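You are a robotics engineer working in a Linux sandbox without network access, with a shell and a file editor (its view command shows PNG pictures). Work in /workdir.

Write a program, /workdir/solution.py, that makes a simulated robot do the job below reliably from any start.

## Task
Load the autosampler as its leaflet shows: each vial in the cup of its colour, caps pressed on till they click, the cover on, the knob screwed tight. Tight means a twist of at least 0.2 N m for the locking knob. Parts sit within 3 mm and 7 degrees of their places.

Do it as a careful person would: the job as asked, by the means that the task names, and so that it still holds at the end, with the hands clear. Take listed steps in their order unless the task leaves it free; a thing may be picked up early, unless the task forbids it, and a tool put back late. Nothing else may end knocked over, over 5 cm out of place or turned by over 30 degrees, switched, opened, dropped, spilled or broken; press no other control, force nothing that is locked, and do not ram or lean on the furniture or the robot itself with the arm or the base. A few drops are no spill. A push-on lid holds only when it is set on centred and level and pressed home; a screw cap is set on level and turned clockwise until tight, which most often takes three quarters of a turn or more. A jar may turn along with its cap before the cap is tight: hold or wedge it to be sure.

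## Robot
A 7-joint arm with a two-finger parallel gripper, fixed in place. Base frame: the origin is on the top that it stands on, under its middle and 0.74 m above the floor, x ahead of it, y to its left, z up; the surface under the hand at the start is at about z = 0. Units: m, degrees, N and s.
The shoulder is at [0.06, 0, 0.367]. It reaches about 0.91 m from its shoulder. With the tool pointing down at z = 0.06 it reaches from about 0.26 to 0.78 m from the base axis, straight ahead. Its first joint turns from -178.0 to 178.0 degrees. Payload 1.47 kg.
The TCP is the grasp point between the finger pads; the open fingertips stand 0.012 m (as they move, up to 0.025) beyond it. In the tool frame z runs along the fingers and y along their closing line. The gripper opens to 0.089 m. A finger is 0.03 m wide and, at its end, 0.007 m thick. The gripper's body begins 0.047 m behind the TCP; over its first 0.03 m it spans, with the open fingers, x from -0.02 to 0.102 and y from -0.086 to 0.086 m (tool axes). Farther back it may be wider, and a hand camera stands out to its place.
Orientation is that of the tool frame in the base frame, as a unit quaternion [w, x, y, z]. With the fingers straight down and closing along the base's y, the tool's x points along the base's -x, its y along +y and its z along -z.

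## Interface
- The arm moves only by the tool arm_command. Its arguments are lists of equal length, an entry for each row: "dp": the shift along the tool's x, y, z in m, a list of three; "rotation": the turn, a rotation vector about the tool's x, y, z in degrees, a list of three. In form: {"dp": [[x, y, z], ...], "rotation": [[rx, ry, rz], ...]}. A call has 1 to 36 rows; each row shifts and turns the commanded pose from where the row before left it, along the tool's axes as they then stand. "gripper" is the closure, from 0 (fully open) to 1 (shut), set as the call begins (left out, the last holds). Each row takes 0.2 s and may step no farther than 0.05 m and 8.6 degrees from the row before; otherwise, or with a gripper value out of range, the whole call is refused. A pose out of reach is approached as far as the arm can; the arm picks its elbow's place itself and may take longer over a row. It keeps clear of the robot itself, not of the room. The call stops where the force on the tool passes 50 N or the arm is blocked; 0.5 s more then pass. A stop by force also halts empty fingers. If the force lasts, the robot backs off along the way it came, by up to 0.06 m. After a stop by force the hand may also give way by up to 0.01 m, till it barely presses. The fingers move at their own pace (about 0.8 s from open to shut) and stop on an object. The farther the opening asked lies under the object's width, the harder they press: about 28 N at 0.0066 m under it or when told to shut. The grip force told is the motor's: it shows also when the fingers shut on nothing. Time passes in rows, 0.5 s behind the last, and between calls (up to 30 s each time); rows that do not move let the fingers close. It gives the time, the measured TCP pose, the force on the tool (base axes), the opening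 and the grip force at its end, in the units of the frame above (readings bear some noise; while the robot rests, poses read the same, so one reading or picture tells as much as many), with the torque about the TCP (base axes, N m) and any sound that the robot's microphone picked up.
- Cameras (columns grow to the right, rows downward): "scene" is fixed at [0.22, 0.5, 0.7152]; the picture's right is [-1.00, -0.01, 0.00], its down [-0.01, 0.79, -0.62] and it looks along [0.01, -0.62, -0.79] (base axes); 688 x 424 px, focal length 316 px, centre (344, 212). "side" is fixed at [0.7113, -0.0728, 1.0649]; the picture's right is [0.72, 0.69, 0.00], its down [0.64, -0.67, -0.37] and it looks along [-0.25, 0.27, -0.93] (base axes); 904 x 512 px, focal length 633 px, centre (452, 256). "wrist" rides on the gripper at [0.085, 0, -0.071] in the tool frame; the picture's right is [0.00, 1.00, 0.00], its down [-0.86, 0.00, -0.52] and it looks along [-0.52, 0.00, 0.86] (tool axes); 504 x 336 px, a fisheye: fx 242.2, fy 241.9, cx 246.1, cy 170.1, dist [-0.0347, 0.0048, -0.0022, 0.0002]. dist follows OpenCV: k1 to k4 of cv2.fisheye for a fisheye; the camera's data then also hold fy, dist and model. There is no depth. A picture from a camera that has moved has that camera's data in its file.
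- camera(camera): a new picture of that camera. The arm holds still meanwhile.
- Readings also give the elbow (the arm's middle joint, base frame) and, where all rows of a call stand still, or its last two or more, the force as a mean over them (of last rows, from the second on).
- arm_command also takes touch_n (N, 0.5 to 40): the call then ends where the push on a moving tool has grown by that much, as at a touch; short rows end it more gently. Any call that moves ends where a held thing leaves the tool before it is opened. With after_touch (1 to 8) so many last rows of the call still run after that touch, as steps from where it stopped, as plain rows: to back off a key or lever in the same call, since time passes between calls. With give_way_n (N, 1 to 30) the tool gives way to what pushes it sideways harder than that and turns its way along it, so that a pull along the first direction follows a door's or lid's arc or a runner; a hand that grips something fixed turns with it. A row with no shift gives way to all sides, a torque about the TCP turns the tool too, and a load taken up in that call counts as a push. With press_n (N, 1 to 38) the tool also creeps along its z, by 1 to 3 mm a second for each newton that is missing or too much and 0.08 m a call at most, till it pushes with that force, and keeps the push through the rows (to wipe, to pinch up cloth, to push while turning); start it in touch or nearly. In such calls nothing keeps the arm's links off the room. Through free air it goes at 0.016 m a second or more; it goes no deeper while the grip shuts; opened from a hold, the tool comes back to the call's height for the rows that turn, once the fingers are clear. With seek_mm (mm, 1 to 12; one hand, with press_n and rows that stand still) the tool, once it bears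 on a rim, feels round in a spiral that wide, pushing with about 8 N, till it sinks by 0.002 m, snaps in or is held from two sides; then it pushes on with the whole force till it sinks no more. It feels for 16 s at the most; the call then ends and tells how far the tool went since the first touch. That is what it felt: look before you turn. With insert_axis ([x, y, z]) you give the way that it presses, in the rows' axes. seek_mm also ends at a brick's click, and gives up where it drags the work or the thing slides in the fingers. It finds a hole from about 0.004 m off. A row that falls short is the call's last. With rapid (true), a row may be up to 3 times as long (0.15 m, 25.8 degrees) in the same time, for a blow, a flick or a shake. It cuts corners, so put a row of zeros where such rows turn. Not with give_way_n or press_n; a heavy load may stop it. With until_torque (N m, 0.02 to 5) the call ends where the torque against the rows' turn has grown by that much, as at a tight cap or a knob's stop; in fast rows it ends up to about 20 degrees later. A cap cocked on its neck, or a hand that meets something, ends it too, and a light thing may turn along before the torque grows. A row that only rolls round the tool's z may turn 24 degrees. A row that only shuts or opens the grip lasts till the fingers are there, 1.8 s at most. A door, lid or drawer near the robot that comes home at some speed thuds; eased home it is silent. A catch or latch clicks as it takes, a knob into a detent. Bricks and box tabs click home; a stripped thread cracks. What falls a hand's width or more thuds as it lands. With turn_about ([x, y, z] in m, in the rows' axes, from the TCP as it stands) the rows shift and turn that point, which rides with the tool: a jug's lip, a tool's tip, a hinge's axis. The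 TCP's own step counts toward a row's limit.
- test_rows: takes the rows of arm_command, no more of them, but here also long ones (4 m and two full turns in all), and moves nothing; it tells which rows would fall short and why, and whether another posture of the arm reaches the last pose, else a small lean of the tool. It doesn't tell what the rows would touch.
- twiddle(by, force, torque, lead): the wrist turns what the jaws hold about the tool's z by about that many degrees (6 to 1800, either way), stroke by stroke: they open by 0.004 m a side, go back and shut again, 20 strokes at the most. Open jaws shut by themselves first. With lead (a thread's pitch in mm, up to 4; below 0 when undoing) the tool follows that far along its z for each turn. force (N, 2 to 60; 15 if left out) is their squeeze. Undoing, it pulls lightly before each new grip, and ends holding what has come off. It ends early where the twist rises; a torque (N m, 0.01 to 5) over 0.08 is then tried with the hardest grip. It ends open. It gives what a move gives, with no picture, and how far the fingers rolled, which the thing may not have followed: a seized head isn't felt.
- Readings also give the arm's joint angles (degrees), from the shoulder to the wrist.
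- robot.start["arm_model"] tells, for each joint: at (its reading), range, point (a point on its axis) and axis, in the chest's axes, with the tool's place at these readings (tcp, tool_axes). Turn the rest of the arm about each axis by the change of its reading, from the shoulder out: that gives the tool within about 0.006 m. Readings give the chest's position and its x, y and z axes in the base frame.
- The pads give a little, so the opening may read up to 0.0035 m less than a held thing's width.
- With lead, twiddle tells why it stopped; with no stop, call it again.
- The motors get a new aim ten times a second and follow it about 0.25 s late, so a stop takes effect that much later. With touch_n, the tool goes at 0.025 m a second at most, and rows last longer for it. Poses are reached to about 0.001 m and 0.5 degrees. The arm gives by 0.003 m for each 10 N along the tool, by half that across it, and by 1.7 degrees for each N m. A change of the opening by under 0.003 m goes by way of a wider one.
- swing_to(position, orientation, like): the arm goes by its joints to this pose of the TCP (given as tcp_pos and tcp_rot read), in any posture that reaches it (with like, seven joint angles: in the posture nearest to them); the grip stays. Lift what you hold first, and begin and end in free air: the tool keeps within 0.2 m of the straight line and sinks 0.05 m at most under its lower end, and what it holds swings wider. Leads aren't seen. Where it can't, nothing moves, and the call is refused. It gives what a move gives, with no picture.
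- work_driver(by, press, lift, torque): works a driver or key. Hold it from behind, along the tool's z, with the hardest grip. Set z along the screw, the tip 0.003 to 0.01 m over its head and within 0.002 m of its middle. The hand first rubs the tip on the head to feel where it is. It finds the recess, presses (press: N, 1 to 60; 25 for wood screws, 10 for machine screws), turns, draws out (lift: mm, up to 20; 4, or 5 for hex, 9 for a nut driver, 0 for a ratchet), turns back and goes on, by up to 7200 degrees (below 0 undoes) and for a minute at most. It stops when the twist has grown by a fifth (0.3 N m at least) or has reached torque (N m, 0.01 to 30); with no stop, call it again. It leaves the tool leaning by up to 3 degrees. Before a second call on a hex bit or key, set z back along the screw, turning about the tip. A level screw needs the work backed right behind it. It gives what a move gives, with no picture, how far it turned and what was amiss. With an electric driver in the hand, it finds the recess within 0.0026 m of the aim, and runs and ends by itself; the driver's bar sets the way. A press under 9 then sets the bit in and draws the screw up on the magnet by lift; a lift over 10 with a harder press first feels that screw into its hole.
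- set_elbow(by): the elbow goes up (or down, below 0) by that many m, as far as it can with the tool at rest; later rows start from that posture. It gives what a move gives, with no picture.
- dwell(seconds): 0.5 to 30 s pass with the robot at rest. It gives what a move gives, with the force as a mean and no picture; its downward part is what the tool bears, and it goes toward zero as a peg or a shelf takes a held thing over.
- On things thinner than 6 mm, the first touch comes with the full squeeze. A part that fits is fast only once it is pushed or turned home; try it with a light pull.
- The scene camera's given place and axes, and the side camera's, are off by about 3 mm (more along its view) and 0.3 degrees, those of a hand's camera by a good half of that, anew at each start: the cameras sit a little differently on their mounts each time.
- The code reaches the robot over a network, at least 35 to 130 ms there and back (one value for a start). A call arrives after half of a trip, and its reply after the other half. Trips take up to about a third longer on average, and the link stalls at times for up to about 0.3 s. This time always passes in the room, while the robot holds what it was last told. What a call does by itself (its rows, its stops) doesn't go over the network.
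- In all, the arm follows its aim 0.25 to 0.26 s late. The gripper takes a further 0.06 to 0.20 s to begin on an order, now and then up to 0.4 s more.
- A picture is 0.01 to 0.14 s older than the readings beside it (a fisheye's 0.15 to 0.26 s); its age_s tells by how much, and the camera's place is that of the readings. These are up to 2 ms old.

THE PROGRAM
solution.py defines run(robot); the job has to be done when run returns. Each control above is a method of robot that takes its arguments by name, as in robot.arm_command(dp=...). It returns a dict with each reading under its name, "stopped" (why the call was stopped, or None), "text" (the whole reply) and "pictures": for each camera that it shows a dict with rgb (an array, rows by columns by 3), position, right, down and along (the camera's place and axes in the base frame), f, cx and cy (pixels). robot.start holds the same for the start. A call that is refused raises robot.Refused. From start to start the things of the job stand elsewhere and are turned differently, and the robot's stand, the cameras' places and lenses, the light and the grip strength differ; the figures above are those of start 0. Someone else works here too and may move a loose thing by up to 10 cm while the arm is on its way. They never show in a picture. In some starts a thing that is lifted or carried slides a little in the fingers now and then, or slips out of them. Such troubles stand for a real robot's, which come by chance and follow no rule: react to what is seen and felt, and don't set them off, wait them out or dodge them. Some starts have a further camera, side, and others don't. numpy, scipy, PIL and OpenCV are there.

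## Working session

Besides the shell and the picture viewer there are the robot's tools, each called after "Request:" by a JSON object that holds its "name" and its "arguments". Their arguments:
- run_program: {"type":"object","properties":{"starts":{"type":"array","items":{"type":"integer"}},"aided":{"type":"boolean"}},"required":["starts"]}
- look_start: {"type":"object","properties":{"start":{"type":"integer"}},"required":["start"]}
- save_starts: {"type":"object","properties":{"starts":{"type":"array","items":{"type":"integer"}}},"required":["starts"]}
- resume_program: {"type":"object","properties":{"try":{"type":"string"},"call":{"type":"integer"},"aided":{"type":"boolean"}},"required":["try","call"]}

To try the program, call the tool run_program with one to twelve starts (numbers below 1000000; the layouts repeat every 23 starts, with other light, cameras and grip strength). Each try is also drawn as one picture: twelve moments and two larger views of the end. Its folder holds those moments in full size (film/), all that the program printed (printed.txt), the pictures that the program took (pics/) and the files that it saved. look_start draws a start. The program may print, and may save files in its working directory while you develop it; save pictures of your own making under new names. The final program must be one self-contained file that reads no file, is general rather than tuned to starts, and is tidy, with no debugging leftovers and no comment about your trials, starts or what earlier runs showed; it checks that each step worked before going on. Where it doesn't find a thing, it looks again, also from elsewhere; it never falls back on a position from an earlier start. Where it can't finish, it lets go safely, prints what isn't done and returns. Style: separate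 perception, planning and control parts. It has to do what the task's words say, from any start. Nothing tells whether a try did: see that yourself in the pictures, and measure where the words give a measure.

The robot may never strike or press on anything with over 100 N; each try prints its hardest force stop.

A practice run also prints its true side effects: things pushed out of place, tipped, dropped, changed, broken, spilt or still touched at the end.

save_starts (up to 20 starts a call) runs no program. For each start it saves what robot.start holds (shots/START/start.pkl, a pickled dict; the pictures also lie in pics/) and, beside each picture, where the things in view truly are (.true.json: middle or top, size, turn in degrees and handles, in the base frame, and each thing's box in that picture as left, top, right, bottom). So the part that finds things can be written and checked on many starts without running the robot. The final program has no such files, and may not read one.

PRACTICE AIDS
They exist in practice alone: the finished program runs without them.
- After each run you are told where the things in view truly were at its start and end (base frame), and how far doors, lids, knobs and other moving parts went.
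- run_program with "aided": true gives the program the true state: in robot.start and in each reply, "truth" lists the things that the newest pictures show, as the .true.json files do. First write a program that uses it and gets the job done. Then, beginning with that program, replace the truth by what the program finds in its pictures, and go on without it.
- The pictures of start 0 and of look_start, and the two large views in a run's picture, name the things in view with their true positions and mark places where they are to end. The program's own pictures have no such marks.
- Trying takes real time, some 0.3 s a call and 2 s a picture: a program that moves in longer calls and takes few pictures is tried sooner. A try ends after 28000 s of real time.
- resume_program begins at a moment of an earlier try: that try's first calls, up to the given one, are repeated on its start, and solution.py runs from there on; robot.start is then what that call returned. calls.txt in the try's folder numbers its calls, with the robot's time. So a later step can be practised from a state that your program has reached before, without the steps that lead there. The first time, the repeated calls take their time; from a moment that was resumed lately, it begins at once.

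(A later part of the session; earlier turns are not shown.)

```bash
cd /workdir && cat dev/p0*.py dev/p1*.py dev/p2*.py
```

```text
"""Load the autosampler as its leaflet shows.

Order of work: carousel onto the drive, each vial into the cup of its colour,
caps pressed on, cover on, knob screwed tight.

Sections: geometry, dimensions, perception, planning, control, the job.
Lengths are in metres, angles in degrees and poses are 4x4 matrices.
"""
import contextlib
import functools
import itertools
from collections import Counter
from dataclasses import dataclass, replace

import cv2
import numpy as np
from scipy.spatial.transform import Rotation

# =============================================================================
# Geometry
# =============================================================================

UP = np.array([0.0, 0.0, 1.0])


def frame(position=(0, 0, 0), rotation=None):
    pose = np.eye(4)
    pose[:3, 3] = position
    if rotation is not None:
        pose[:3, :3] = rotation
    return pose


def turn(x=0.0, y=0.0, z=0.0):
    """Rotation matrix of a rotation vector in degrees."""
    return Rotation.from_rotvec([x, y, z], degrees=True).as_matrix()


def twist(vector):
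    """Pose from a shift and a rotation vector."""
    return frame(vector[:3], turn(*vector[3:]))


def inverse(pose):
    return frame(-pose[:3, :3].T @ pose[:3, 3], pose[:3, :3].T)


def apply(pose, points):
    return np.asarray(points, float) @ pose[:3, :3].T + pose[:3, 3]


def shifted(pose, shift):
    return frame(pose[:3, 3] + shift, pose[:3, :3])


def unit(vectors):
    vectors = np.asarray(vectors, float)
    return vectors / (np.linalg.norm(vectors, axis=-1, keepdims=True) + 1e-12)


def wrap(angle):
    return (angle + 180.0) % 360.0 - 180.0


def bearing(vector):
    return float(np.degrees(np.arctan2(vector[1], vector[0])))


def heading(angle):
    return np.array([np.cos(np.radians(angle)), np.sin(np.radians(angle)), 0.0])


def angle_between(a, b):
    return float(np.degrees(np.arccos(np.clip(unit(a) @ unit(b), -1.0, 1.0))))


def rotation_between(a, b):
    """Rotation vector, in the axes of pose a, that turns a into b."""
    return Rotation.from_matrix(a[:3, :3].T @ b[:3, :3]).as_rotvec(degrees=True)


def between(a, b, share):
    """The pose that lies this share of the way from a to b."""
    return frame(a[:3, 3] + share * (b - a)[:3, 3], a[:3, :3] @ turn(*share * rotation_between(a, b)))


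def level_distance(a, b):
    return float(np.hypot(a[0] - b[0], a[1] - b[1]))


def box_distance(points, low, high):
    beyond = np.maximum(np.array(low) - points, points - np.array(high))
    return np.linalg.norm(np.maximum(beyond, 0.0), axis=-1) + np.minimum(beyond.max(-1), 0.0)


def solid_distance(points, solid):
    x, y, radius, bottom, top = solid
    outward = np.hypot(points[..., 0] - x, points[..., 1] - y) - radius
    beyond = np.maximum(bottom - points[..., 2], points[..., 2] - top)
    return np.hypot(np.maximum(outward, 0), np.maximum(beyond, 0)) + np.minimum(np.maximum(outward, beyond), 0)


def grid(*axes):
    """All combinations of the given coordinates, one point to a row."""
    return np.stack(np.meshgrid(*axes, indexing="ij"), -1).reshape(-1, len(axes))


def spread(reach, step):
    count = int(np.ceil(reach / step))
    return np.arange(-count, count + 1) * step


# =============================================================================
# Dimensions
# =============================================================================

@dataclass(frozen=True, eq=False)
class Shape:
    """A part built of upright cylinders, in a frame at the middle of its foot.

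    solids: (x, y, radius, bottom, top)
    rings: (x, y, radius, height) of the circles that show as edges
    lines: straight edges, each a pair of points
    skin: (radius, height, facing up) of the circles on which its colour is read
    boxes: pairs of opposite corners, for a fixture that is not round
    """
    solids: tuple
    rings: tuple
    lines: tuple = ()
    skin: tuple = ()
    boxes: tuple = ()

    @property
    def radius(self):
        return max(solid[2] for solid in self.solids)

    @property
    def height(self):
        return max((solid[4] for solid in self.solids), default=0.0)


def rectangle(x0, x1, y0, y1, z):
    corners = [(x0, y0, z), (x1, y0, z), (x1, y1, z), (x0, y1, z)]
    return tuple(zip(corners, corners[1:] + corners[:1]))


# The station's frame lies on the bench under the spindle: x runs along the
# tray, y toward the leaflet, and the index pin stands on the -y side.
TRAY = (-0.350, 0.350, -0.200, 0.120)
TRAY_FLOOR, TRAY_LIP, TRAY_LIP_WIDTH = 0.006, 0.010, 0.004
BENCH = (-0.62, 0.62, -0.47, 0.30)
HOUSING_HALF, HOUSING_TOP = 0.085, 0.042
PLATTER_TOP, SPINDLE_TOP = 0.048, 0.144
PIN_Y, PIN_TOP = -0.032, 0.060
LEAFLET_X, LEAFLET_FOOT, LEAFLET_LEAN, LEAFLET_LENGTH = (-0.25, 0.18), 0.15, 28.0, 0.32
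WALL_Y = 0.34

CUP_PLACES = [0.060 * heading(45.0 * k - 90.0) for k in range(8)]
CUP_COLOURS = ("white", "brown", "yellow", "green", "purple", "orange", "teal", "brown")
CAP_COLOURS = ("white", "red", "blue", "blue", "blue", "blue", "blue", "red")
HUES = {"red": 1, "brown": 19, "orange": 20, "yellow": 43, "green": 126, "teal": 181, "blue": 222, "purple": 264}
CUP_FLOOR, CUP_TOP = 0.008, 0.028
HUB_TOP = 0.066
CENTRE_MARK = 0.0042  # radius of the septum in a cap's top and of the hole in the knob's foot

DRIVE = Shape(
    solids=((0, 0, 0.006, PLATTER_TOP, 0.094), (0, 0, 0.004, 0.094, SPINDLE_TOP - 0.001),
            (0, PIN_Y, 0.0027, PLATTER_TOP, PIN_TOP)),
    rings=((0, 0, 0.0491, PLATTER_TOP), (0, PIN_Y, 0.0028, PIN_TOP), (0, -0.079, 0.0036, 0.0436)))
STATION = Shape(
    solids=(), rings=((0, 0, 0.0495, PLATTER_TOP),),
    lines=rectangle(*TRAY, TRAY_FLOOR) + rectangle(-0.083, 0.083, -0.083, 0.083, HOUSING_TOP))
CAROUSEL = Shape(
    solids=((0, 0, 0.0167, CUP_FLOOR, HUB_TOP), (0, 0, 0.078, 0.0, CUP_FLOOR))
    + tuple((x, y, 0.0152, CUP_FLOOR, CUP_TOP) for x, y, _ in CUP_PLACES),
    rings=((0, 0, 0.0167, 0.0656), (0, 0, 0.004, 0.0662), (0, 0, 0.0781, 0.0078))
    + tuple((x, y, r, z) for x, y, _ in CUP_PLACES for r, z in ((0.0152, 0.0279), (0.0111, 0.0275))))
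COVER = Shape(
    solids=((0, 0, 0.0208, 0.004, 0.018), (0, 0, 0.078, 0.0, 0.003)),
    rings=((0, 0, 0.0208, 0.0173), (0, 0, 0.0209, 0.0043), (0, 0, 0.0039, 0.0183), (0, 0, 0.0784, 0.0028)))
VIAL = Shape(
    solids=((0, 0, 0.0111, 0.0, 0.0405), (0, 0, 0.0088, 0.0405, 0.052)),
    rings=((0, 0, 0.0111, 0.0078), (0, 0, 0.0112, 0.040), (0, 0, 0.0089, 0.0513), (0, 0, 0.0112, 0.001)),
    skin=tuple((0.0111, z, False) for z in (0.012, 0.020, 0.028, 0.036)))
VIAL_NECK = ((0.0085, 0.047, False), (0.007, 0.052, True))
CUP_SKIN = ((0.0152, 0.019, False), (0.0132, CUP_TOP, True))
CAP = Shape(
    solids=((0, 0, 0.0118, 0.0, 0.012),),
    rings=((0, 0, 0.0096, 0.0), (0, 0, 0.0117, 0.00065), (0, 0, 0.0117, 0.01135), (0, 0, CENTRE_MARK, 0.012)),
    skin=((0.0118, 0.006, False), (0.008, 0.012, True)))
KNOB = Shape(
    solids=((0, 0, 0.0147, 0.0, 0.020),),
    rings=((0, 0, 0.0146, 0.00055), (0, 0, 0.0146, 0.01945)),
    skin=((0.0147, 0.010, False), (0.008, 0.020, True)))
HOUSING = Shape(solids=((0, 0, 0.050, HOUSING_TOP, PLATTER_TOP),), rings=(),
                boxes=(((-HOUSING_HALF, -HOUSING_HALF, 0.0), (HOUSING_HALF, HOUSING_HALF, HOUSING_TOP)),))
STAND = Shape(solids=((0, 0, 0.115, 0.0, 0.065), (0.06, 0, 0.06, 0.1, 0.5), (-0.11, 0.17, 0.03, 0.1, 1.0)),
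              rings=(), boxes=(((-0.14, -0.13, 0.065), (0.14, 0.21, 0.10)),))

SHAPES = {"carousel": CAROUSEL, "cover": COVER, "vial": VIAL, "cap": CAP, "knob": KNOB}
KIT = ([("carousel", ""), ("cover", ""), ("knob", "orange")]
       + [("vial", colour) for colour in CUP_COLOURS] + [("cap", colour) for colour in CAP_COLOURS])

# Heights over the bench of each part's foot: where it meets its counterpart, and when it is home.
ENTRY = {"carousel": SPINDLE_TOP, "vial": 0.076, "cap": 0.108, "cover": SPINDLE_TOP, "knob": SPINDLE_TOP}
HOME = {"carousel": PLATTER_TOP, "vial": 0.056, "cap": 0.100, "cover": 0.114, "knob": 0.132}
KNOB_PITCH = 0.00125

# Where each part is gripped: its width there, and the fingertips' height over its foot.
GRIP_WIDTH = {"carousel": 0.0323, "vial": 0.0223, "cap": 0.0235, "cover": 0.0405, "knob": 0.0294}
LOWEST_GRIP = 0.002
GRIP_HEIGHT = {"carousel": 0.0335, "vial": 0.025, "cap": LOWEST_GRIP, "cover": 0.007, "knob": 0.004}
# The hubs of the carousel and the cover are held steadily only across these directions.
HUB_FLATS = np.arange(22.5, 360.0, 45.0)

# The hand, in the tool frame.
CAMERA_MOUNT = frame([0.085, 0.0, -0.071],
                     np.array([[0.0, 1.0, 0.0], [-0.8554, 0.0, -0.518], [-0.518, 0.0, 0.8554]]).T)
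FULL_GAP = 0.089
PAD_HALF_WIDTH = 0.016


def fingertip(gap):
    """How far the fingertips stand beyond the TCP at this opening."""
    return float(np.sqrt(0.055 ** 2 - (gap / 2 - 0.009) ** 2)) - 0.0299


def hand_boxes(gap):
    """The hand as boxes, each a pair of opposite corners."""
    tip, half = fingertip(gap), gap / 2
    finger = [(PAD_HALF_WIDTH, 0.007, tip - 0.022, tip), (PAD_HALF_WIDTH, 0.013, tip - 0.042, tip - 0.021),
              (0.019, 0.020, tip - 0.053, tip - 0.039), (0.019, 0.040, -0.095, tip - 0.053)]
    boxes = []
    for width, thickness, back, front in finger:
        boxes.append([(-width, half, back), (width, half + thickness, front)])
        boxes.append([(-width, -half - thickness, back), (width, -half, front)])
    boxes += [[(-0.021, -0.052, -0.080), (0.032, 0.052, -0.047)],
              [(-0.039, -0.052, -0.170), (0.039, 0.052, -0.080)],
              [(-0.061, -0.030, -0.125), (-0.030, 0.030, -0.075)],
              [(0.035, -0.008, -0.130), (0.085, 0.008, -0.085)],
              [(0.070, -0.018, -0.105), (0.113, 0.018, -0.060)]]
    return np.array(boxes)


# =============================================================================
# Perception: pictures and outline fitting
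# =============================================================================

NO_SHIFT = np.zeros((1, 3))


def sample(image, pixels):
    """Interpolated values of an image at an array of pixel positions."""
    flat = np.asarray(pixels, np.float32).reshape(-1, 2)
    rows = len(flat) // 1024 + 1
    padded = np.zeros((rows * 1024, 2), np.float32)
    padded[:len(flat)] = flat
    values = cv2.remap(image, padded.reshape(rows, 1024, 2), None, cv2.INTER_LINEAR)
    return values.reshape(rows * 1024, -1)[:len(flat)].reshape(np.shape(pixels)[:-1] + image.shape[2:])


def hsv(image):
    """Hue in degrees, saturation and brightness of an image, as three arrays."""
    return np.moveaxis(cv2.cvtColor(np.asarray(image, np.float32), cv2.COLOR_RGB2HSV), -1, 0)


def looks(colour, reading):
    """Whether a hue, saturation and brightness go with a colour's name."""
    hue, saturation, brightness = reading
    if colour == "white":
        return (saturation < 0.25) & (brightness > 0.3)
    return (saturation >= 0.25) & (abs(wrap(hue - HUES[colour])) < (12.0 if HUES[colour] < 60 else 25.0))


def behind_boxes(points, eye, boxes):
    """Whether the line of sight from the eye to each point crosses a box."""
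    way = (points - eye)[:, None, :] + 1e-9
    a, b = (boxes[:, 0] - eye) / way, (boxes[:, 1] - eye) / way
    enter, leave = np.minimum(a, b).max(-1), np.maximum(a, b).min(-1)
    return ((enter < leave) & (enter > 0) & (enter < 1)).any(-1)


def behind_solids(points, eye, solids, margin):
    """Whether the line of sight from each point to the eye crosses a cylinder."""
    if not len(solids):
        return np.zeros(len(points), bool)
    solids = np.asarray(solids, float)
    way = (eye - points)[:, None, :] + 1e-9
    a = (solids[:, 3] - margin - points[:, None, 2]) / way[..., 2]
    b = (solids[:, 4] + margin - points[:, None, 2]) / way[..., 2]
    enter, leave = np.maximum(np.minimum(a, b), 0.0), np.minimum(np.maximum(a, b), 1.0)
    offset = points[:, None, :2] - solids[:, :2]
    nearest = np.clip(-(offset * way[..., :2]).sum(-1) / (way[..., :2] ** 2).sum(-1), enter, leave)
    miss = np.linalg.norm(offset + nearest[..., None] * way[..., :2], axis=-1)
    return ((enter < leave) & (miss < solids[:, 2] + margin)).any(-1)


class View:
    """One picture with its camera. A wrist picture also knows the hand in it."""

    def __init__(self, picture, gap=None, mount_error=np.eye(4)):
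        axes = np.array([picture["right"], picture["down"], picture["along"]], float).T
        self.given = frame(picture["position"], Rotation.from_matrix(axes).as_matrix())
        self.pose = self.given @ mount_error
        self.focal = np.array([picture["f"], picture.get("fy", picture["f"])], float)
        self.centre = np.array([picture["cx"], picture["cy"]], float)
        self.lens = np.array(picture["dist"], float) if picture.get("model") == "fisheye" else None
        self.rgb = np.asarray(picture["rgb"], np.float32)
        self.gap = gap
        self._tints = {}

    @property
    def eye(self):
        return self.pose[:3, 3]

    @property
    def tool(self):
        return self.given @ inverse(CAMERA_MOUNT)

    def _distort(self, angle):
        return 1.0 + np.polyval(np.append(self.lens[::-1], 0.0), angle ** 2)

    def project(self, points, pose=None):
        local = apply(inverse(self.pose if pose is None else pose), points)
        if self.lens is None:
            return local[..., :2] / np.maximum(local[..., 2:], 1e-3) * self.focal + self.centre
        radial = np.hypot(local[..., 0], local[..., 1]) + 1e-12
        angle = np.minimum(np.arctan2(radial, local[..., 2]), 1.5)
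        return local[..., :2] * (angle * self._distort(angle) / radial)[..., None] * self.focal + self.centre

    def project_shifted(self, points, shifts):
        """Pixels of the points for each of some small shifts."""
        probes = self.project(points + 0.001 * np.eye(4, 3, -1)[:, None])
        return probes[0] + np.tensordot(shifts / 0.001, probes[1:] - probes[0], 1)

    def rays(self, pixels):
        flat = (np.asarray(pixels, float) - self.centre) / self.focal
        radial = np.linalg.norm(flat, axis=-1, keepdims=True) + 1e-12
        if self.lens is None:
            angle = np.arctan(radial)
        else:
            angle = radial
            for _ in range(5):
                angle = radial / self._distort(angle)
        return np.concatenate([flat / radial * np.sin(angle), np.cos(angle)], -1) @ self.pose[:3, :3].T

    def on_plane(self, pixels, height):
        """Where the pixels' rays meet a level plane; far away if they point upward."""
        rays = self.rays(pixels)
        return self.eye + rays * (height - self.eye[2]) / np.minimum(rays[..., 2:], -1e-3)

    def pixel_size(self, point):
        return float(np.linalg.norm(point - self.eye) / self.focal[0])

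    def in_frame(self, pixels):
        rows, columns = self.rgb.shape[:2]
        inside = ((pixels > 3) & (pixels < (columns - 4, rows - 4))).all(-1)
        if self.lens is not None:
            inside &= np.linalg.norm(pixels - (columns / 2, rows / 2), axis=-1) < 0.475 * columns
        return inside

    def sees(self, points, margin=0.002):
        """Whether points are in the frame and not behind the hand, grown by the margin."""
        seen = self.in_frame(self.project(points))
        if self.gap is not None:
            to_tool = inverse(self.tool)
            boxes = hand_boxes(self.gap)[:9] + np.array([-margin, margin])[:, None]
            seen &= ~behind_boxes(apply(to_tool, points), apply(to_tool, self.eye), boxes)
        return seen

    def white(self):
        """The colour of the light, from the pale and nearly grey pixels."""
        colours = self.rgb[::4, ::4].reshape(-1, 3)
        brightness = colours.mean(1)
        grey = colours[np.ptp(colours, axis=1) <= np.maximum(0.3 * brightness, 8.0)]
        return np.median(grey[grey.mean(1) >= np.percentile(grey.mean(1), 80)], 0) + 1.0

    def tint(self, colour):
        """An image that is 1 where the picture has this colour, and 0 elsewhere."""
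        if colour not in self._tints:
            smooth = cv2.GaussianBlur(self.rgb, (0, 0), 0.8) + 2.0
            self._tints[colour] = looks(colour, hsv(smooth / self.white)).astype(np.float32)
        return self._tints[colour]

    def gradients(self):
        smooth = cv2.GaussianBlur(self.rgb, (0, 0), 0.6)
        return [cv2.Scharr(smooth, -1, dx, 1 - dx) / 32.0 for dx in (1, 0)]

    def edge_field(self):
        """Edge direction as a doubled-angle vector, of length 1 on any clear edge."""
        gx, gy = self.gradients
        xx, yy, xy = (gx * gx).sum(-1), (gy * gy).sum(-1), (gx * gy).sum(-1)
        floor = max(8.0 * float(np.percentile((xx + yy)[self.rgb.sum(-1) > 60], 35)), 6.0)
        return np.dstack([xx - yy, 2 * xy]) / (xx + yy + floor)[..., None]

    def clutter(self):
        """How much edge of all directions lies round each pixel: high at small things, low along lines."""
        length = cv2.GaussianBlur(np.linalg.norm(self.edge_field, axis=-1), (0, 0), 6.0)
        return length - np.linalg.norm(cv2.GaussianBlur(self.edge_field, (0, 0), 6.0), axis=-1)


def contour(shape, eye, spacing):
    """Points and tangents of the edges that a shape shows to an eye in its frame."""
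    points, tangents = [], []
    for x, y, radius, z in shape.rings:
        angles = np.linspace(0, 2 * np.pi, int(np.clip(6.3 * radius / spacing, 10, 90)), endpoint=False)
        outward = np.stack([np.cos(angles), np.sin(angles), 0 * angles], -1)
        points.append((x, y, z) + radius * outward)
        tangents.append(np.cross(UP, outward))
    lines = list(shape.lines)
    for x, y, radius, bottom, top in shape.solids:
        distance = level_distance(eye, (x, y))
        if distance > 1.5 * radius and top - bottom > 0.009:
            for side in (-1, 1):
                angle = bearing(eye[:2] - (x, y)) + side * np.degrees(np.arccos(radius / distance))
                foot = (x, y, 0.0) + radius * heading(angle)
                lines.append((foot + bottom * UP, foot + top * UP))
    for start, end in np.array(lines, float).reshape(-1, 2, 3):
        seen_length = np.linalg.norm(np.cross(end - start, unit(eye - start)))
        count = int(min(seen_length / spacing, 40))
        points.append(start + ((np.arange(count) + 0.5) / max(count, 1))[:, None] * (end - start))
        tangents.append(np.tile(unit(end - start), (count, 1)))
    points, tangents = np.concatenate(points), np.concatenate(tangents)
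    shown = ~behind_solids(points, eye, shape.solids, -0.0008)
    return points[shown], tangents[shown]


def unobstructed(view, points, others, held=False):
    """Which points show in a view, given the other (shape, pose) pairs around."""
    shown = view.sees(points, -0.002 if held else 0.002)
    for shape, pose in others:
        local, eye = apply(inverse(pose), points), apply(inverse(pose), view.eye)
        shown &= ~behind_solids(local, eye, shape.solids, 0.001)
        if shape.boxes:
            shown &= ~behind_boxes(local, eye, np.array(shape.boxes))
    return shown


def outline(shape, pose, view, others=(), held=False):
    """The visible edge points of a shape, their normals in the picture, and the visible share."""
    spacing = 2.5 * view.pixel_size(apply(pose, shape.height / 2 * UP))
    points, tangents = contour(shape, apply(inverse(pose), view.eye), spacing)
    shown = unobstructed(view, apply(pose, points), others, held)
    points, tangents = points[shown], tangents[shown]
    along = unit(view.project(apply(pose, points + 1e-4 * tangents)) - view.project(apply(pose, points)))
    return points, along[:, ::-1] * (1, -1), float(shown.mean())


def edge_agreement(view, pixels, normals):
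    """How well the picture's edges follow an outline: 1 for a full match, 0 for none or for mere stripes."""
    doubled = np.stack([normals[:, 0] ** 2 - normals[:, 1] ** 2, 2 * normals[:, 0] * normals[:, 1]], -1)
    doubled -= doubled.mean(0)
    return (sample(view.edge_field, pixels) * doubled).sum(-1).mean(-1) / max((doubled ** 2).sum(-1).mean(), 0.3)


def match(shape, pose, views, shifts=NO_SHIFT, others=(), held=False):
    """Edge agreement of a shape for each shift, averaged over the views that show it."""
    total, weights = np.zeros(len(shifts)), 0.0
    for view in views:
        points, normals, share = outline(shape, pose, view, others, held)
        if share > (0.12 if held else 0.3) and len(points) > 8:
            weight = share * np.sqrt(len(points))
            total += weight * edge_agreement(view, view.project_shifted(apply(pose, points), shifts), normals)
            weights += weight
    return total / max(weights, 1e-9)


def support(shape, pose, views, others):
    """Less than 1 where the views show only fragments of an outline, which may match anything."""
    return min(sum(outline(shape, pose, view, others)[2] for view in views) / 1.3, 1.0)


def skin_points(skin, pose, view, others):
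    """The points of a skin that face a camera and show in its picture."""
    outward = np.array([heading(angle) for angle in range(0, 360, 15)])
    points = apply(pose, np.concatenate([radius * outward + z * UP for radius, z, _ in skin]))
    normals = np.concatenate([np.tile(UP, (24, 1)) if up else outward for _, _, up in skin]) @ pose[:3, :3].T
    return points[((unit(view.eye - points) * normals).sum(1) > 0.35) & unobstructed(view, points, others)]


def colour_share(shape, pose, views, colour, shifts=NO_SHIFT, others=()):
    """How much of a shape's skin shows in a colour, for each shift."""
    hits = [sample(view.tint(colour), view.project_shifted(skin_points(shape.skin, pose, view, others), shifts))
            for view in views]
    return sum(hit.sum(-1) for hit in hits) / max(sum(hit.shape[-1] for hit in hits), 1)


def nearest_edges(view, pixels, normals, reach):
    """Offset to the best edge along each normal, in pixels, and a weight for it."""
    steps = spread(reach + 0.5, 0.25)
    probes = pixels[:, None] + steps[:, None] * normals[:, None]
    gx, gy = (sample(image, probes) for image in view.gradients)
    nx, ny = normals[:, None, :1], normals[:, None, 1:]
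    across = np.linalg.norm(gx * nx + gy * ny, axis=-1)
    along = np.linalg.norm(gx * ny - gy * nx, axis=-1)
    before, middle, after = across[:, :-4], across[:, 2:-2], across[:, 4:]
    peaks = (middle >= before) & (middle >= after) & (middle > 1.5 * along[:, 2:-2])
    merit = peaks * np.sqrt(middle) * np.exp(-(steps[2:-2] / reach) ** 2)
    at = np.arange(len(pixels)), merit.argmax(1)
    bend = np.minimum(before[at] - 2 * middle[at] + after[at], -1e-6)
    offset = steps[2:-2][at[1]] + np.clip(0.25 * (before[at] - after[at]) / bend, -0.5, 0.5)
    return offset, peaks[at] * middle[at] / (middle[at] + 6.0)


@dataclass
class Unknown:
    """A shape whose pose is sought. Each row of play is a twist by which it may be off."""
    shape: Shape
    pose: np.ndarray
    play: np.ndarray
    others: tuple = ()
    held: bool = False


def play(x=0.0, y=0.0, z=0.0, roll=0.0, pitch=0.0, yaw=0.0):
    rows = np.diag([x, y, z, roll, pitch, yaw])
    return rows[rows.any(1)]


MOUNT_PLAY = play(0.002, 0.002, 0.002, 0.2, 0.2, 0.2)


def fit(unknowns, views, mount_play=play(), reaches=(3.0, 2.0, 1.5, 1.2)):
    """Move the unknowns, and the camera on its mount, until the outlines lie on the edges."""
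    starts, cameras = [u.pose for u in unknowns], [view.pose for view in views]
    plays = [u.play for u in unknowns] + [mount_play]
    cuts = np.cumsum([len(rows) for rows in plays])

    def moves(values):
        return [twist(part @ rows) for part, rows in zip(np.split(values, cuts[:-1]), plays)]

    def misses(values, pairs):
        *own, mount = moves(values)
        return np.concatenate([
            ((views[v].project(apply(starts[k] @ own[k], points), cameras[v] @ mount) - edges) * normals).sum(1)
            for k, v, points, normals, edges, _ in pairs])

    values = np.zeros(cuts[-1])
    for reach in reaches:
        pairs = []
        for (k, unknown), (v, view) in itertools.product(enumerate(unknowns), enumerate(views)):
            points, normals, _ = outline(unknown.shape, unknown.pose, view, unknown.others, unknown.held)
            if len(points) > 5:
                pixels = view.project(apply(unknown.pose, points))
                offsets, weights = nearest_edges(view, pixels, normals, reach)
                pairs.append((k, v, points, normals, pixels + offsets[:, None] * normals, weights))
        if not pairs:
            return
        miss, strength = misses(values, pairs), np.concatenate([pair[-1] for pair in pairs])
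        slopes = np.stack([misses(values + 0.01 * row, pairs) - miss for row in np.eye(len(values))], 1) / 0.01
        step = np.zeros_like(values)
        for _ in range(5):
            weights = strength / (1 + ((miss + slopes @ step) / (0.35 * reach)) ** 2)
            weighted = slopes.T * weights
            step = -np.linalg.solve(weighted @ slopes + np.eye(len(values)), weighted @ miss + values)
        values = values + step
        *own, mount = moves(values)
        for unknown, start, move in zip(unknowns, starts, own):
            unknown.pose = start @ move
        for view, camera in zip(views, cameras):
            view.pose = camera @ mount


def refine(shape, pose, views, rows, others=(), held=False):
    unknown = Unknown(shape, pose, rows, others, held)
    fit([unknown], views)
    return unknown.pose


def slide(shape, pose, views, reach, others=(), colour=""):
    """The level shift of a shape, within reach, that matches the views best; also in colour, if one is given."""
    step = max(1.2 * min(view.pixel_size(pose[:3, 3]) for view in views), reach / 20)
    shifts = grid(spread(reach, step), spread(reach, step), [0.0])
    scores = match(shape, pose, views, shifts, others)
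    if colour:
        scores *= colour_share(shape, pose, views, colour, shifts, others)
    return shifted(pose, shifts[scores.argmax()]), float(scores.max())


def rough_station(views):
    """Where the dark tray with its white housing best explains the pictures."""
    cell, half = 0.008, 55
    xs, ys = np.arange(-0.7, 1.45, cell), np.arange(-1.3, 1.3, cell)
    points = grid(xs, ys, [0.02])
    evidence = np.zeros(len(points), np.float32)
    for view in views:
        seen = view.sees(points)
        colours = sample(cv2.GaussianBlur(view.rgb, (0, 0), 1.0), view.project(points[seen])) + 5.0
        brightness = colours.mean(1)
        light = brightness > np.percentile(brightness, 75)
        balanced = colours / np.median(colours[light] / brightness[light, None], 0)
        grey = np.exp(-(np.ptp(balanced, axis=1) / brightness / 0.2) ** 2)
        evidence[seen] += grey * np.tanh(3.0 * np.log(brightness / (0.55 * np.median(brightness[light]))))
    evidence = evidence.reshape(len(xs), len(ys))
    offsets = grid(spread(half * cell, cell), spread(half * cell, cell), [0.0])
    distance = np.hypot(points[:, 0], points[:, 1]).reshape(evidence.shape)
    best = (-np.inf, None)
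    for yaw in np.arange(0.0, 360.0, 3.0):
        x, y, _ = (offsets @ turn(z=yaw)).T
        beyond = np.maximum.reduce([TRAY[0] - x, x - TRAY[1], TRAY[2] - y, y - TRAY[3]])
        template = np.where(beyond < 0, -1.0, (beyond < 0.05) * 1.0)
        template[np.maximum(abs(x), abs(y)) < HOUSING_HALF] = 3.0
        side = int(np.sqrt(len(template)))
        scores = cv2.filter2D(evidence, -1, template.reshape(side, side).astype(np.float32),
                              borderType=cv2.BORDER_CONSTANT)
        scores[(distance < 0.25) | (distance > 0.9)] = -np.inf
        i, j = np.unravel_index(scores.argmax(), scores.shape)
        if scores[i, j] > best[0]:
            best = (scores[i, j], frame([xs[i], ys[j], 0.0], turn(z=yaw)))
    return best[1]
```

Request:
{"name": "run_program", "arguments": {"starts": [300,301,302]}}

```text
start 300: the program ran to its end; ended at 1127 s after 451 calls; force stops 0; side effects: none; picture: runs/032_start300/film.png
truly, at the start (base frame, m): vial carousel middle [0.655, -0.4, 0.039], turned 180.0 degrees; blank vial middle [0.771, -0.328, 0.032], turned -113.0 degrees; standard vial middle [0.517, -0.09, 0.026], turned 89.0 degrees; autosampler vial middle [0.713, -0.202, 0.032], turned -90.0 degrees; autosampler vial middle [0.427, -0.119, 0.026], turned 128.0 degrees; autosampler vial middle [0.669, -0.116, 0.026], turned 106.0 degrees; autosampler vial middle [0.66, -0.291, 0.032], turned -130.0 degrees; autosampler vial middle [0.76, -0.157, 0.026], turned -27.0 degrees; standard vial middle [0.475, -0.118, 0.026], turned 24.0 degrees; carousel cover middle [0.255, -0.4, 0.015], turned -180.0 degrees; snap cap middle [0.159, -0.103, 0.006], turned -90.0 degrees; snap cap middle [0.521, -0.224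, 0.012], turned 34.0 degrees; snap cap middle [0.058, -0.215, 0.006], turned -114.0 degrees; snap cap middle [0.363, -0.142, 0.006], turned -31.0 degrees; snap cap middle [0.414, -0.238, 0.012], turned -111.0 degrees; snap cap middle [0.427, -0.055, 0.006], turned -132.0 degrees
truly, at the end (base frame, m): vial carousel middle [0.45, -0.375, 0.081], turned 179.0 degrees; blank vial middle [0.451, -0.315, 0.082], turned -119.0 degrees; standard vial middle [0.493, -0.334, 0.082], turned 103.0 degrees; autosampler vial middle [0.39, -0.374, 0.082], turned -113.0 degrees; autosampler vial middle [0.407, -0.417, 0.082], turned 66.0 degrees; autosampler vial middle [0.449, -0.436, 0.082], turned 62.0 degrees; autosampler vial middle [0.492, -0.419, 0.082], turned -160.0 degrees; autosampler vial middle [0.51, -0.376, 0.082], turned -57.0 degrees; standard vial middle [0.408, -0.332, 0.082], turned -16.0 degrees; carousel cover middle [0.451, -0.376, 0.123], turned -180.0 degrees; snap cap middle [0.451, -0.315, 0.106], turned -106.0 degrees; snap cap middle [0.408, -0.332, 0.106], turned 1.0 degrees; snap cap middle [0.51, -0.376, 0.106], turned -53.0 degrees; snap cap middle [0.407, -0.417, 0.106], turned -70.0 degrees; snap cap middle [0.39, -0.374, 0.106], turned -117.0 degrees; snap cap middle [0.449, -0.436, 0.106], turned -180.0 degrees
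blue cap at cup 5: it has slid in the fingers
cover: it slipped out of the fingers
cover: it slipped out of the fingers
The autosampler is loaded.

start 301: the program ran to its end; ended at 944 s after 373 calls; force stops 0; side effects: none; picture: runs/032_start301/film.png
truly, at the start (base frame, m): vial carousel middle [0.758, -0.15, 0.039], turned 75.0 degrees; blank vial middle [0.742, 0.046, 0.032], turned 6.0 degrees; standard vial middle [0.646, 0.05, 0.032], turned -77.0 degrees; autosampler vial middle [0.793, 0.028, 0.032], turned -180.0 degrees; autosampler vial middle [0.651, 0.114, 0.026], turned 1.0 degrees; autosampler vial middle [0.476, 0.039, 0.032], turned 141.0 degrees; autosampler vial middle [0.725, 0.193, 0.026], turned 173.0 degrees; autosampler vial middle [0.418, 0.163, 0.026], turned -121.0 degrees; standard vial middle [0.603, 0.133, 0.026], turned -87.0 degrees; carousel cover middle [0.305, -0.15, 0.015], turned 180.0 degrees; snap cap middle [0.408, 0.017, 0.012], turned 16.0 degrees; snap cap middle [0.635, -0.011, 0.012], turned -14.0 degrees; snap cap middle [0.096, -0.249, 0.006], turned -140.0 degrees; snap cap middle [0.194, -0.049, 0.012], turned 150.0 degrees; snap cap middle [0.562, 0.023, 0.012], turned 35.0 degrees; snap cap middle [0.113, -0.172, 0.006], turned 142.0 degrees
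truly, at the end (base frame, m): vial carousel middle [0.5, -0.125, 0.081], turned -179.0 degrees; blank vial middle [0.5, -0.064, 0.082], turned -38.0 degrees; standard vial middle [0.458, -0.082, 0.082], turned -99.0 degrees; autosampler vial middle [0.44, -0.125, 0.082], turned 159.0 degrees; autosampler vial middle [0.458, -0.168, 0.082], turned 2.0 degrees; autosampler vial middle [0.501, -0.184, 0.082], turned 104.0 degrees; autosampler vial middle [0.543, -0.166, 0.082], turned 136.0 degrees; autosampler vial middle [0.561, -0.124, 0.082], turned -158.0 degrees; standard vial middle [0.542, -0.082, 0.082], turned -94.0 degrees; carousel cover middle [0.501, -0.124, 0.123], turned 180.0 degrees; snap cap middle [0.5, -0.064, 0.106], turned 8.0 degrees; snap cap middle [0.458, -0.082, 0.106], turned -27.0 degrees; snap cap middle [0.561, -0.124, 0.106], turned -72.0 degrees; snap cap middle [0.458, -0.168, 0.106], turned 135.0 degrees; snap cap middle [0.44, -0.125, 0.106], turned 14.0 degrees; snap cap middle [0.543, -0.166, 0.106], turned -156.0 degrees
The autosampler is loaded.

start 302: the program ran to its end; ended at 922 s after 360 calls; force stops 0; side effects: none; picture: runs/032_start302/film.png
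truly, at the start (base frame, m): vial carousel middle [0.401, 0.717, 0.039], turned 99.0 degrees; blank vial middle [0.474, 0.601, 0.032], turned 94.0 degrees; standard vial middle [0.074, 0.647, 0.026], turned -46.0 degrees; autosampler vial middle [0.11, 0.447, 0.026], turned 3.0 degrees; autosampler vial middle [0.269, 0.626, 0.032], turned 40.0 degrees; autosampler vial middle [0.429, 0.6, 0.032], turned 5.0 degrees; autosampler vial middle [0.115, 0.523, 0.026], turned 150.0 degrees; autosampler vial middle [0.118, 0.66, 0.026], turned -84.0 degrees; standard vial middle [0.248, 0.681, 0.032], turned -86.0 degrees; carousel cover middle [0.4, 0.255, 0.015], turned -90.0 degrees; snap cap middle [0.105, 0.386, 0.006], turned 22.0 degrees; snap cap middle [0.253, 0.568, 0.012], turned -59.0 degrees; snap cap middle [0.317, 0.151, 0.012], turned 100.0 degrees; snap cap middle [0.084, 0.24, 0.006], turned 156.0 degrees; snap cap middle [0.41, 0.042, 0.006], turned 80.0 degrees; snap cap middle [0.269, 0.324, 0.012], turned -120.0 degrees
truly, at the end (base frame, m): vial carousel middle [0.375, 0.451, 0.081], turned -88.0 degrees; blank vial middle [0.315, 0.449, 0.082], turned 103.0 degrees; standard vial middle [0.331, 0.491, 0.082], turned -60.0 degrees; autosampler vial middle [0.376, 0.391, 0.082], turned -24.0 degrees; autosampler vial middle [0.418, 0.41, 0.082], turned -19.0 degrees; autosampler vial middle [0.435, 0.452, 0.082], turned -1.0 degrees; autosampler vial middle [0.416, 0.494, 0.082], turned 129.0 degrees; autosampler vial middle [0.373, 0.51, 0.082], turned -74.0 degrees; standard vial middle [0.334, 0.407, 0.082], turned -98.0 degrees; carousel cover middle [0.374, 0.451, 0.123], turned -90.0 degrees; snap cap middle [0.315, 0.449, 0.106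], turned 1.0 degrees; snap cap middle [0.331, 0.491, 0.106], turned -65.0 degrees; snap cap middle [0.435, 0.452, 0.106], turned 118.0 degrees; snap cap middle [0.416, 0.494, 0.106], turned 135.0 degrees; snap cap middle [0.373, 0.51, 0.106], turned 135.0 degrees; snap cap middle [0.376, 0.391, 0.106], turned -140.0 degrees
The autosampler is loaded.
```

```bash
cd /workdir && cat dev/p3*.py
```

```text
# =============================================================================
# Perception: finding the parts
# =============================================================================

FAINT_MATCH, FAIR_MATCH, CLOSE_MATCH, GOOD_MATCH, SURE_MATCH = 0.18, 0.30, 0.38, 0.50, 0.80


@dataclass(eq=False)
class Part:
    kind: str
    pose: np.ndarray
    score: float = 1.0
    colour: str = ""

    def __str__(self):
        return f"{self.colour} {self.kind}".strip()

    @property
    def shape(self):
        return SHAPES[self.kind]

    @property
    def label(self):
        return self.kind, self.colour

    @property
    def middle(self):
        return apply(self.pose, self.shape.height / 2 * UP)

    @property
    def lean(self):
        """0 if it stands, 90 if it lies on its side, 180 if it is upside down. A plate counts as standing."""
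        return 90.0 * round(angle_between(self.pose[:3, 2], UP) / 90.0) if self.shape.skin else 0.0

    @property
    def vivid(self):
        """Whether its colour sets it off from the bench."""
        return self.colour in HUES

    def distance_to(self, points):
        local = apply(inverse(self.pose), points)
        return np.min([solid_distance(local, solid) for solid in self.shape.solids], 0)

    def apart_from(self, others):
        return all(min(other.distance_to(self.middle), self.distance_to(other.middle)) > 0.004 for other in others)


def solids_of(parts, near=None):
    """(shape, pose) pairs of the parts, or of those that are close to a point."""
    return [(part.shape, part.pose) for part in parts if near is None or part.distance_to(near) < 0.1]


def fixtures(station):
    return [(HOUSING, station), (DRIVE, station), (STAND, np.eye(4))]


def floor_under(station, points, parts=()):
    """Height of what a thing stands on: the bench, the tray, the housing, or the cover if it is among the parts."""
    x, y, _ = apply(inverse(station), points).T
    on_tray = (x > TRAY[0]) & (x < TRAY[1]) & (y > TRAY[2]) & (y < TRAY[3])
    floor = np.select([np.maximum(abs(x), abs(y)) < HOUSING_HALF, on_tray], [HOUSING_TOP, TRAY_FLOOR], 0.0)
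    for part in parts:
        if part.kind == "cover":
            _, _, radius, _, top = COVER.solids[1]
            over = np.linalg.norm((points - part.middle)[..., :2], axis=-1) < radius
            floor = np.where(over, part.pose[2, 3] + top, floor)
    return floor


def on_floor(station, point, parts=()):
    return np.array([point[0], point[1], float(floor_under(station, point, parts))])


def resting(shape, spot, lean=0.0, yaw=0.0):
    """Pose of a shape over a spot on the floor; on its side, its top points toward yaw."""
    rise = shape.radius if lean == 90.0 else shape.height / 2
    return frame(spot + rise * UP, turn(z=yaw) @ turn(y=lean)) @ frame(-shape.height / 2 * UP)


def propped(shape, spot, slant, way, yaw):
    """Pose of a plate whose rim touches the tray toward a way, while its other side is propped up."""
    rise = TRAY_FLOOR + shape.radius * np.sin(np.radians(slant))
    return frame([spot[0], spot[1], rise], turn(*slant * heading(way + 90.0)) @ turn(z=yaw))


def floor_play(part, reach=0.002):
    """The ways in which a part can move while it rests on the floor."""
    to_part = part.pose[:3, :3].T
    rows = [np.r_[to_part @ (reach * way), 0, 0, 0] for way in np.eye(3)[:2]]
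    if part.lean == 90.0 or part.kind == "carousel":
        rows.append(np.r_[0, 0, 0, to_part @ (5.0 * UP)])
    return np.array(rows)


def nearest_views(views, point, count=5):
    showing = [view for view in views if view.sees(point[None])[0]]
    return sorted(showing, key=lambda view: view.pixel_size(point))[:count]


def skin_colour(skin, pose, views, others=()):
    """Hue, saturation and brightness of a skin; not numbers if it does not show."""
    colours = [colour for view in nearest_views(views, pose[:3, 3] + 0.01 * UP)
               for colour in sample(view.rgb, view.project(skin_points(skin, pose, view, others))) / view.white]
    return hsv([[np.median(colours, 0)]])[:, 0, 0] if colours else np.full(3, np.nan)


def colour_of(part, views, others):
    """The name of a small part's colour, or None if the kit has no such part."""
    reading = skin_colour(part.shape.skin, part.pose, views, others)
    names = {colour for kind, colour in KIT if kind == part.kind and looks(colour, reading)}
    if names >= {"brown", "orange"}:
        return "brown" if skin_colour(VIAL_NECK, part.pose, views, others)[1] > 0.22 else "orange"
    return min(names, key=lambda name: abs(wrap(reading[0] - HUES.get(name, 0))), default=None)


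def turned_to_white(carousel, views, others=()):
    """The carousel's pose turned by whole cups so that their colours agree, and how many do."""
    readings = [skin_colour(CUP_SKIN, carousel @ frame(place), views, others) for place in CUP_PLACES]
    counts = [sum(looks(colour, readings[(k + first) % 8]) for k, colour in enumerate(CUP_COLOURS))
              for first in range(8)]
    return carousel @ frame(rotation=turn(z=45.0 * np.argmax(counts))), max(counts)


class Search:
    """Looks for parts on the floor round a point, in a set of views.

    A fit is marked down for each like one among the doubted parts, which have led to trouble.
    """
    CELL = 0.004

    def __init__(self, views, station, known, middle, reach, doubted=()):
        self.views, self.station, self.known, self.doubted = views, station, list(known), doubted
        steps = spread(reach, self.CELL)
        self.points = middle * (1, 1, 0) + grid(steps, steps, [0.0])
        self.points[:, 2] = floor_under(station, self.points, known)

    def _evidence(self, colour=""):
        """A map of how much the views hint at a small thing over each point, or at one of a colour."""
        x, y, _ = apply(inverse(self.station), self.points).T
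        free = (x > BENCH[0]) & (x < BENCH[1]) & (y > BENCH[2]) & (y < BENCH[3])
        free &= (y < LEAFLET_FOOT) | (x < LEAFLET_X[0]) | (x > LEAFLET_X[1])
        free &= solid_distance(self.points, STAND.solids[0]) > 0.01
        probes, total, weights = self.points + 0.012 * UP, np.zeros(len(free)), np.zeros(len(free))
        for view in self.views:
            distance = np.linalg.norm(probes - view.eye, axis=1)
            near = np.flatnonzero(free & (distance < 0.55))
            near = near[unobstructed(view, probes[near], fixtures(self.station) + solids_of(self.known))]
            image = view.clutter * view.tint(colour) if colour else view.clutter
            total[near] += sample(image, view.project(probes[near])) / distance[near] ** 3
            weights[near] += 1.0 / distance[near] ** 3
        return (total / np.maximum(weights, 1e-9)).reshape(int(np.sqrt(len(total))), -1)

    def _spots(self, evidence, least, spacing, blur=1e-6, most=None):
        """The highest peaks of a map, beside the known parts."""
        values, spots = cv2.GaussianBlur(evidence, (0, 0), blur / self.CELL).ravel(), []
        left = np.flatnonzero(values > least)
        left = left[np.argsort(-values[left])]
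        for part in self.known:
            left = left[part.distance_to(self.points[left] + 0.02 * UP * (part.kind == "cover")) > 0.006]
        while len(left) and len(spots) != most:
            spots.append(self.points[left[0]])
            left = left[np.linalg.norm((self.points[left] - spots[-1])[:, :2], axis=1) > spacing]
        return spots

    def _others(self, spot):
        return fixtures(self.station) + solids_of(self.known, spot)

    def _try_at(self, spot, kind, colour="", lean=0.0, yaws=(0.0,), reach=0.012):
        """The best fit of a part that rests near a spot."""
        shape, views = SHAPES[kind], nearest_views(self.views, spot + 0.012 * UP)
        if not views:
            return Part(kind, frame(spot), 0.0)
        fits = (slide(shape, resting(shape, spot, lean, yaw), views, reach, self._others(spot), colour) for yaw in yaws)
        part = Part(kind, *max(fits, key=lambda found: found[1]), colour)
        found = on_floor(self.station, part.middle, self.known)
        if abs(found[2] - spot[2]) > 0.001 and reach > 0.008:
            return self._try_at(found, kind, colour, lean, yaws, 0.008)
        return part

    def _polish(self, part):
        views, others = nearest_views(self.views, part.middle), self._others(part.middle)
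        part.pose = refine(part.shape, part.pose, views, floor_play(part), others)
        part.score = float(match(part.shape, part.pose, views, others=others)[0])
        part.score *= support(part.shape, part.pose, views, others)
        if part.colour and views:
            part.score *= float(colour_share(part.shape, part.pose, views, part.colour, others=others)[0])
        if part.kind == "carousel":
            part.pose, agreeing = turned_to_white(part.pose, views, others)
            part.score *= agreeing >= 5
        part.score *= 0.8 ** sum((other.kind, other.lean) == (part.kind, part.lean) and not other.apart_from([part])
                                 for other in self.doubted)
        return part

    def _fits(self, spots, kind, **range_of_poses):
        fits = (self._try_at(spot, kind, **range_of_poses) for spot in spots)
        return [self._polish(part) for part in fits if part.score > FAINT_MATCH]

    def _propped_fits(self, spots, kind, yaws):
        """Fits of a large part that has come to rest on the drive or on a small part, or leans on one."""
        shape, fits = SHAPES[kind], []
        slants = np.arange(12.0, 65.0 if kind == "cover" else 31.0, 6.0)
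        round_drive = [apply(self.station, 0.125 * heading(way)) for way in range(0, 360, 30)]
        for spot in spots + round_drive:
            views, others = nearest_views(self.views, spot + 0.03 * UP), self._others(spot)
            ways = bearing(spot - self.station[:3, 3]) + spread(45.0, 22.5)
            poses = [frame(spot + rise * UP, turn(z=yaw)) for rise, yaw in grid((0.006, 0.018), yaws)]
            poses += [propped(shape, spot, *angles) for angles in grid(slants, ways, yaws)]
            rough = [slide(shape, pose, views, 0.04, others) for pose in poses
                     if support(shape, pose, views, others) > 0.9]
            for pose, _ in sorted(rough, key=lambda found: -found[1])[:5]:
                for _ in range(3):
                    pose = refine(shape, pose, views, play(0.005, 0.005, 0.005, 5.0, 5.0, 5.0), others)
                fits.append(self._polish(Part(kind, pose)))
        return fits

    def _large_fits(self, spots, kind, yaws, reach):
        fits = self._fits(spots, kind, yaws=yaws, reach=reach)
        if not any(part.score > GOOD_MATCH for part in fits):
            fits += [part for part in self._propped_fits(spots[:8], kind, yaws) if part.score > GOOD_MATCH]
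        return fits

    def _accept(self, fits, wanted, least):
        """Take the best fits that are wanted and leave each other room."""
        fits, likely = sorted(fits, key=lambda fitted: -fitted.score), list(self.known)
        for part in fits:
            if part.score > FAIR_MATCH and part.apart_from(likely):
                likely.append(part)
        for part in fits:
            if part.score > (FAINT_MATCH if part.vivid else least) and part.apart_from(self.known):
                if part.shape.skin:
                    others = solids_of([other for other in likely if part.apart_from([other])], part.middle)
                    part.colour = colour_of(part, self.views, fixtures(self.station) + others)
                if part.label in wanted:
                    wanted.remove(part.label)
                    self.known.append(part)

    def find(self, labels, least, sure=SURE_MATCH):
        """The parts with these (kind, colour) labels that show.

        First come the large parts and the small ones that surely stand; the rest are sought by colour, also lying.
        """
        wanted, before, evidence = list(labels), len(self.known), self._evidence()
        if ("carousel", "") in wanted:
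            spots = self._spots(evidence, 0.1, 0.04, blur=0.03, most=4)
            self._accept(self._large_fits(spots, "carousel", np.arange(0.0, 45.0, 7.5), 0.03), wanted, least)
        if ("cover", "") in wanted:
            spots = self._spots(evidence, 0.2, 0.016)
            self._accept(self._large_fits(spots, "cover", [bearing(self.station[:3, 0])], 0.012), wanted, least)
        spots = self._spots(evidence, 0.32, 0.016)
        self._accept([part for kind in {kind for kind, colour in wanted if colour} for part in self._fits(spots, kind)],
                     wanted, sure)
        fits = []
        for kind, colour in {label for label in wanted if label[1]}:
            spots = self._spots(self._evidence(colour), 0.04, 0.025, blur=SHAPES[kind].height / 4, most=16)
            for lean in (0.0, 90.0, 180.0) if kind == "cap" else (0.0, 90.0):
                yaws = np.arange(0.0, 360.0, 20.0) if lean == 90.0 else [0.0]
                fits += self._fits(spots, kind, colour=colour, reach=0.02, lean=lean, yaws=yaws)
        self._accept(fits, wanted, least)
        return self.known[before:]


def locate_station(rough, views):
    """The station's pose from wrist views round the spindle, which also tell how the camera sits."""
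    turned = (rough @ frame(rotation=turn(z=yaw)) for yaw in spread(3.0, 1.5))
    station = max((slide(STATION, pose, views[:1], 0.016) for pose in turned), key=lambda found: found[1])[0]
    station = refine(STATION, station, views[:1], play(0.003, 0.003, yaw=1.5))
    drive = Unknown(DRIVE, station, play(0.003, 0.003, yaw=0.3))
    fit([drive], views, MOUNT_PLAY, reaches=(4.0, 3.0, 3.0, 2.0, 1.5, 1.2, 1.2))
    return drive.pose, float(match(DRIVE, drive.pose, views)[0])


def calibrate(station, parts, views):
    """Refine the station, the parts and the camera's mount together; gives the station."""
    firm = [part for part in parts if part.kind != "vial" and part.score > 0.4]
    unknowns = [Unknown(DRIVE, station, play(0.002, 0.002, yaw=0.3))]
    unknowns += [Unknown(part.shape, part.pose, floor_play(part), fixtures(station)) for part in firm]
    fit(unknowns, views, MOUNT_PLAY, reaches=(2.0, 1.5, 1.2))
    for part, unknown in zip(firm, unknowns[1:]):
        part.pose = unknown.pose
    return unknowns[0].pose


def refit(part, pose, views, others, reach):
    """The part, fitted near a pose at the same height."""
    seen = replace(part, pose=slide(part.shape, pose, views, reach, others)[0])
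    seen.pose = refine(part.shape, seen.pose, views, floor_play(seen), others)
    seen.score = float(match(part.shape, seen.pose, views, others=others)[0])
    return seen


def centre_mark(part, view):
    """How clearly a ring shows in the middle of the end that faces the camera."""
    z = part.shape.height * (apply(inverse(part.pose), view.eye)[2] > 0)
    return float(match(Shape((), ((0, 0, CENTRE_MARK, z),)), part.pose, [view])[0])


def right_way_round(part, view, others):
    """The part as it was fitted, or end over end if the view tells so."""
    other = replace(part, pose=part.pose @ frame(part.shape.height * UP, turn(x=180.0)))
    if part.kind == "vial":
        other = refit(other, other.pose, [view], others, 0.004)
        return other if part.lean == 90.0 and other.score > part.score + 0.05 else part
    facing = unit(view.eye - part.middle) @ part.pose[:3, 2]
    top_shows = (centre_mark(part, view) > 0.65) == (part.kind == "cap")
    return other if abs(facing) > (0.35 if part.vivid else 0.6) and top_shows != (facing > 0) else part


def confirm(part, view, others, reach=0.005):
    """The part, fitted anew, if the view shows it near where it was; else None."""
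    seen = refit(part, part.pose, [view], others, reach)
    if not part.colour:
        return seen if seen.score > FAIR_MATCH else None
    seen = right_way_round(seen, view, others)
    side_shows = 25.0 < angle_between(view.eye - seen.middle, seen.pose[:3, 2]) < 155.0
    colour = colour_of(seen, [view], others) if side_shows or part.kind != "vial" else None
    return seen if seen.score > CLOSE_MATCH and colour in (None, part.colour) else None


def by_colour_alone(part, view, others):
    """A part that is propped at a slant matches no outline. Gives it, with no score, if its colour shows there."""
    share = colour_share(part.shape, part.pose, [view], part.colour, others=others)[0] if part.vivid else 0.0
    return replace(part, score=0.0) if share > 0.5 else None


def check_held(part, view, others):
    """The pose in the tool frame of a part that the fingers have just closed on, and its match.

    The pads centre it. A small part is better placed by the earlier look from above, unless it has moved.
    """
    held = inverse(view.tool) @ part.pose
    held[1, 3] -= apply(inverse(view.tool), part.middle)[1]
    pose = refine(part.shape, view.tool @ held, [view], floor_play(part, 0.001), others, True)
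    score = float(match(part.shape, pose, [view], others=others, held=True)[0])
    if not part.colour or part.lean == 90.0:
        return inverse(view.tool) @ pose, score
    if level_distance(pose[:3, 3], (view.tool @ held)[:3, 3]) > 0.002:
        held = inverse(view.tool) @ pose
    return held @ frame(rotation=turn(z=bearing(held[1, :3]) - 90.0)), score


def measure_held(part, held, view, others):
    """The pose in the tool frame of a held part: as before, unless the view tells that it has slid."""
    tool = view.tool
    farthest = 0.028 if part.kind == "carousel" else 0.012
    shifts = grid(spread(0.006, 0.0006), [0.0], np.arange(-0.012, farthest, 0.0006))
    doubt = 4.0 * np.linalg.norm(shifts, axis=1)
    best = (-np.inf, held)
    for pitch in spread(24.0, 4.0):
        turned = frame(rotation=turn(y=pitch)) @ held
        scores = match(part.shape, tool @ turned, [view], shifts @ tool[:3, :3].T, others, True)
        scores -= doubt + 0.003 * abs(pitch)
        if scores.max() > best[0]:
            best = (scores.max(), shifted(turned, shifts[scores.argmax()]))
    to_part = best[1][:3, :3].T
    rows = [np.r_[to_part @ shift, 0, 0, 0] for shift in np.diag([0.001, 0.0003, 0.001])]
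    rows.append(np.r_[0, 0, 0, to_part @ (0.0, 1.5, 0.0)])
    if part.kind == "carousel":
        rows.append(np.r_[0, 0, 0, 2.0 * UP])
    pose = refine(part.shape, tool @ best[1], [view], np.array(rows), others, True)
    now, before = (match(part.shape, own, [view], others=others, held=True)[0] for own in (pose, tool @ held))
    note("held", part, held, inverse(tool) @ pose, now)
    note("  before", round(before, 2))
    return inverse(tool) @ pose if now > before + 0.15 else held


def seen_shift(part, before, after):
    """How far a held part's middle has gone across the line of sight; along it, one picture tells little."""
    start, end = (apply(held, part.shape.height / 2 * UP) for held in (before, after))
    return float(np.linalg.norm(np.cross(end - start, unit(start - CAMERA_MOUNT[:3, 3]))))
```

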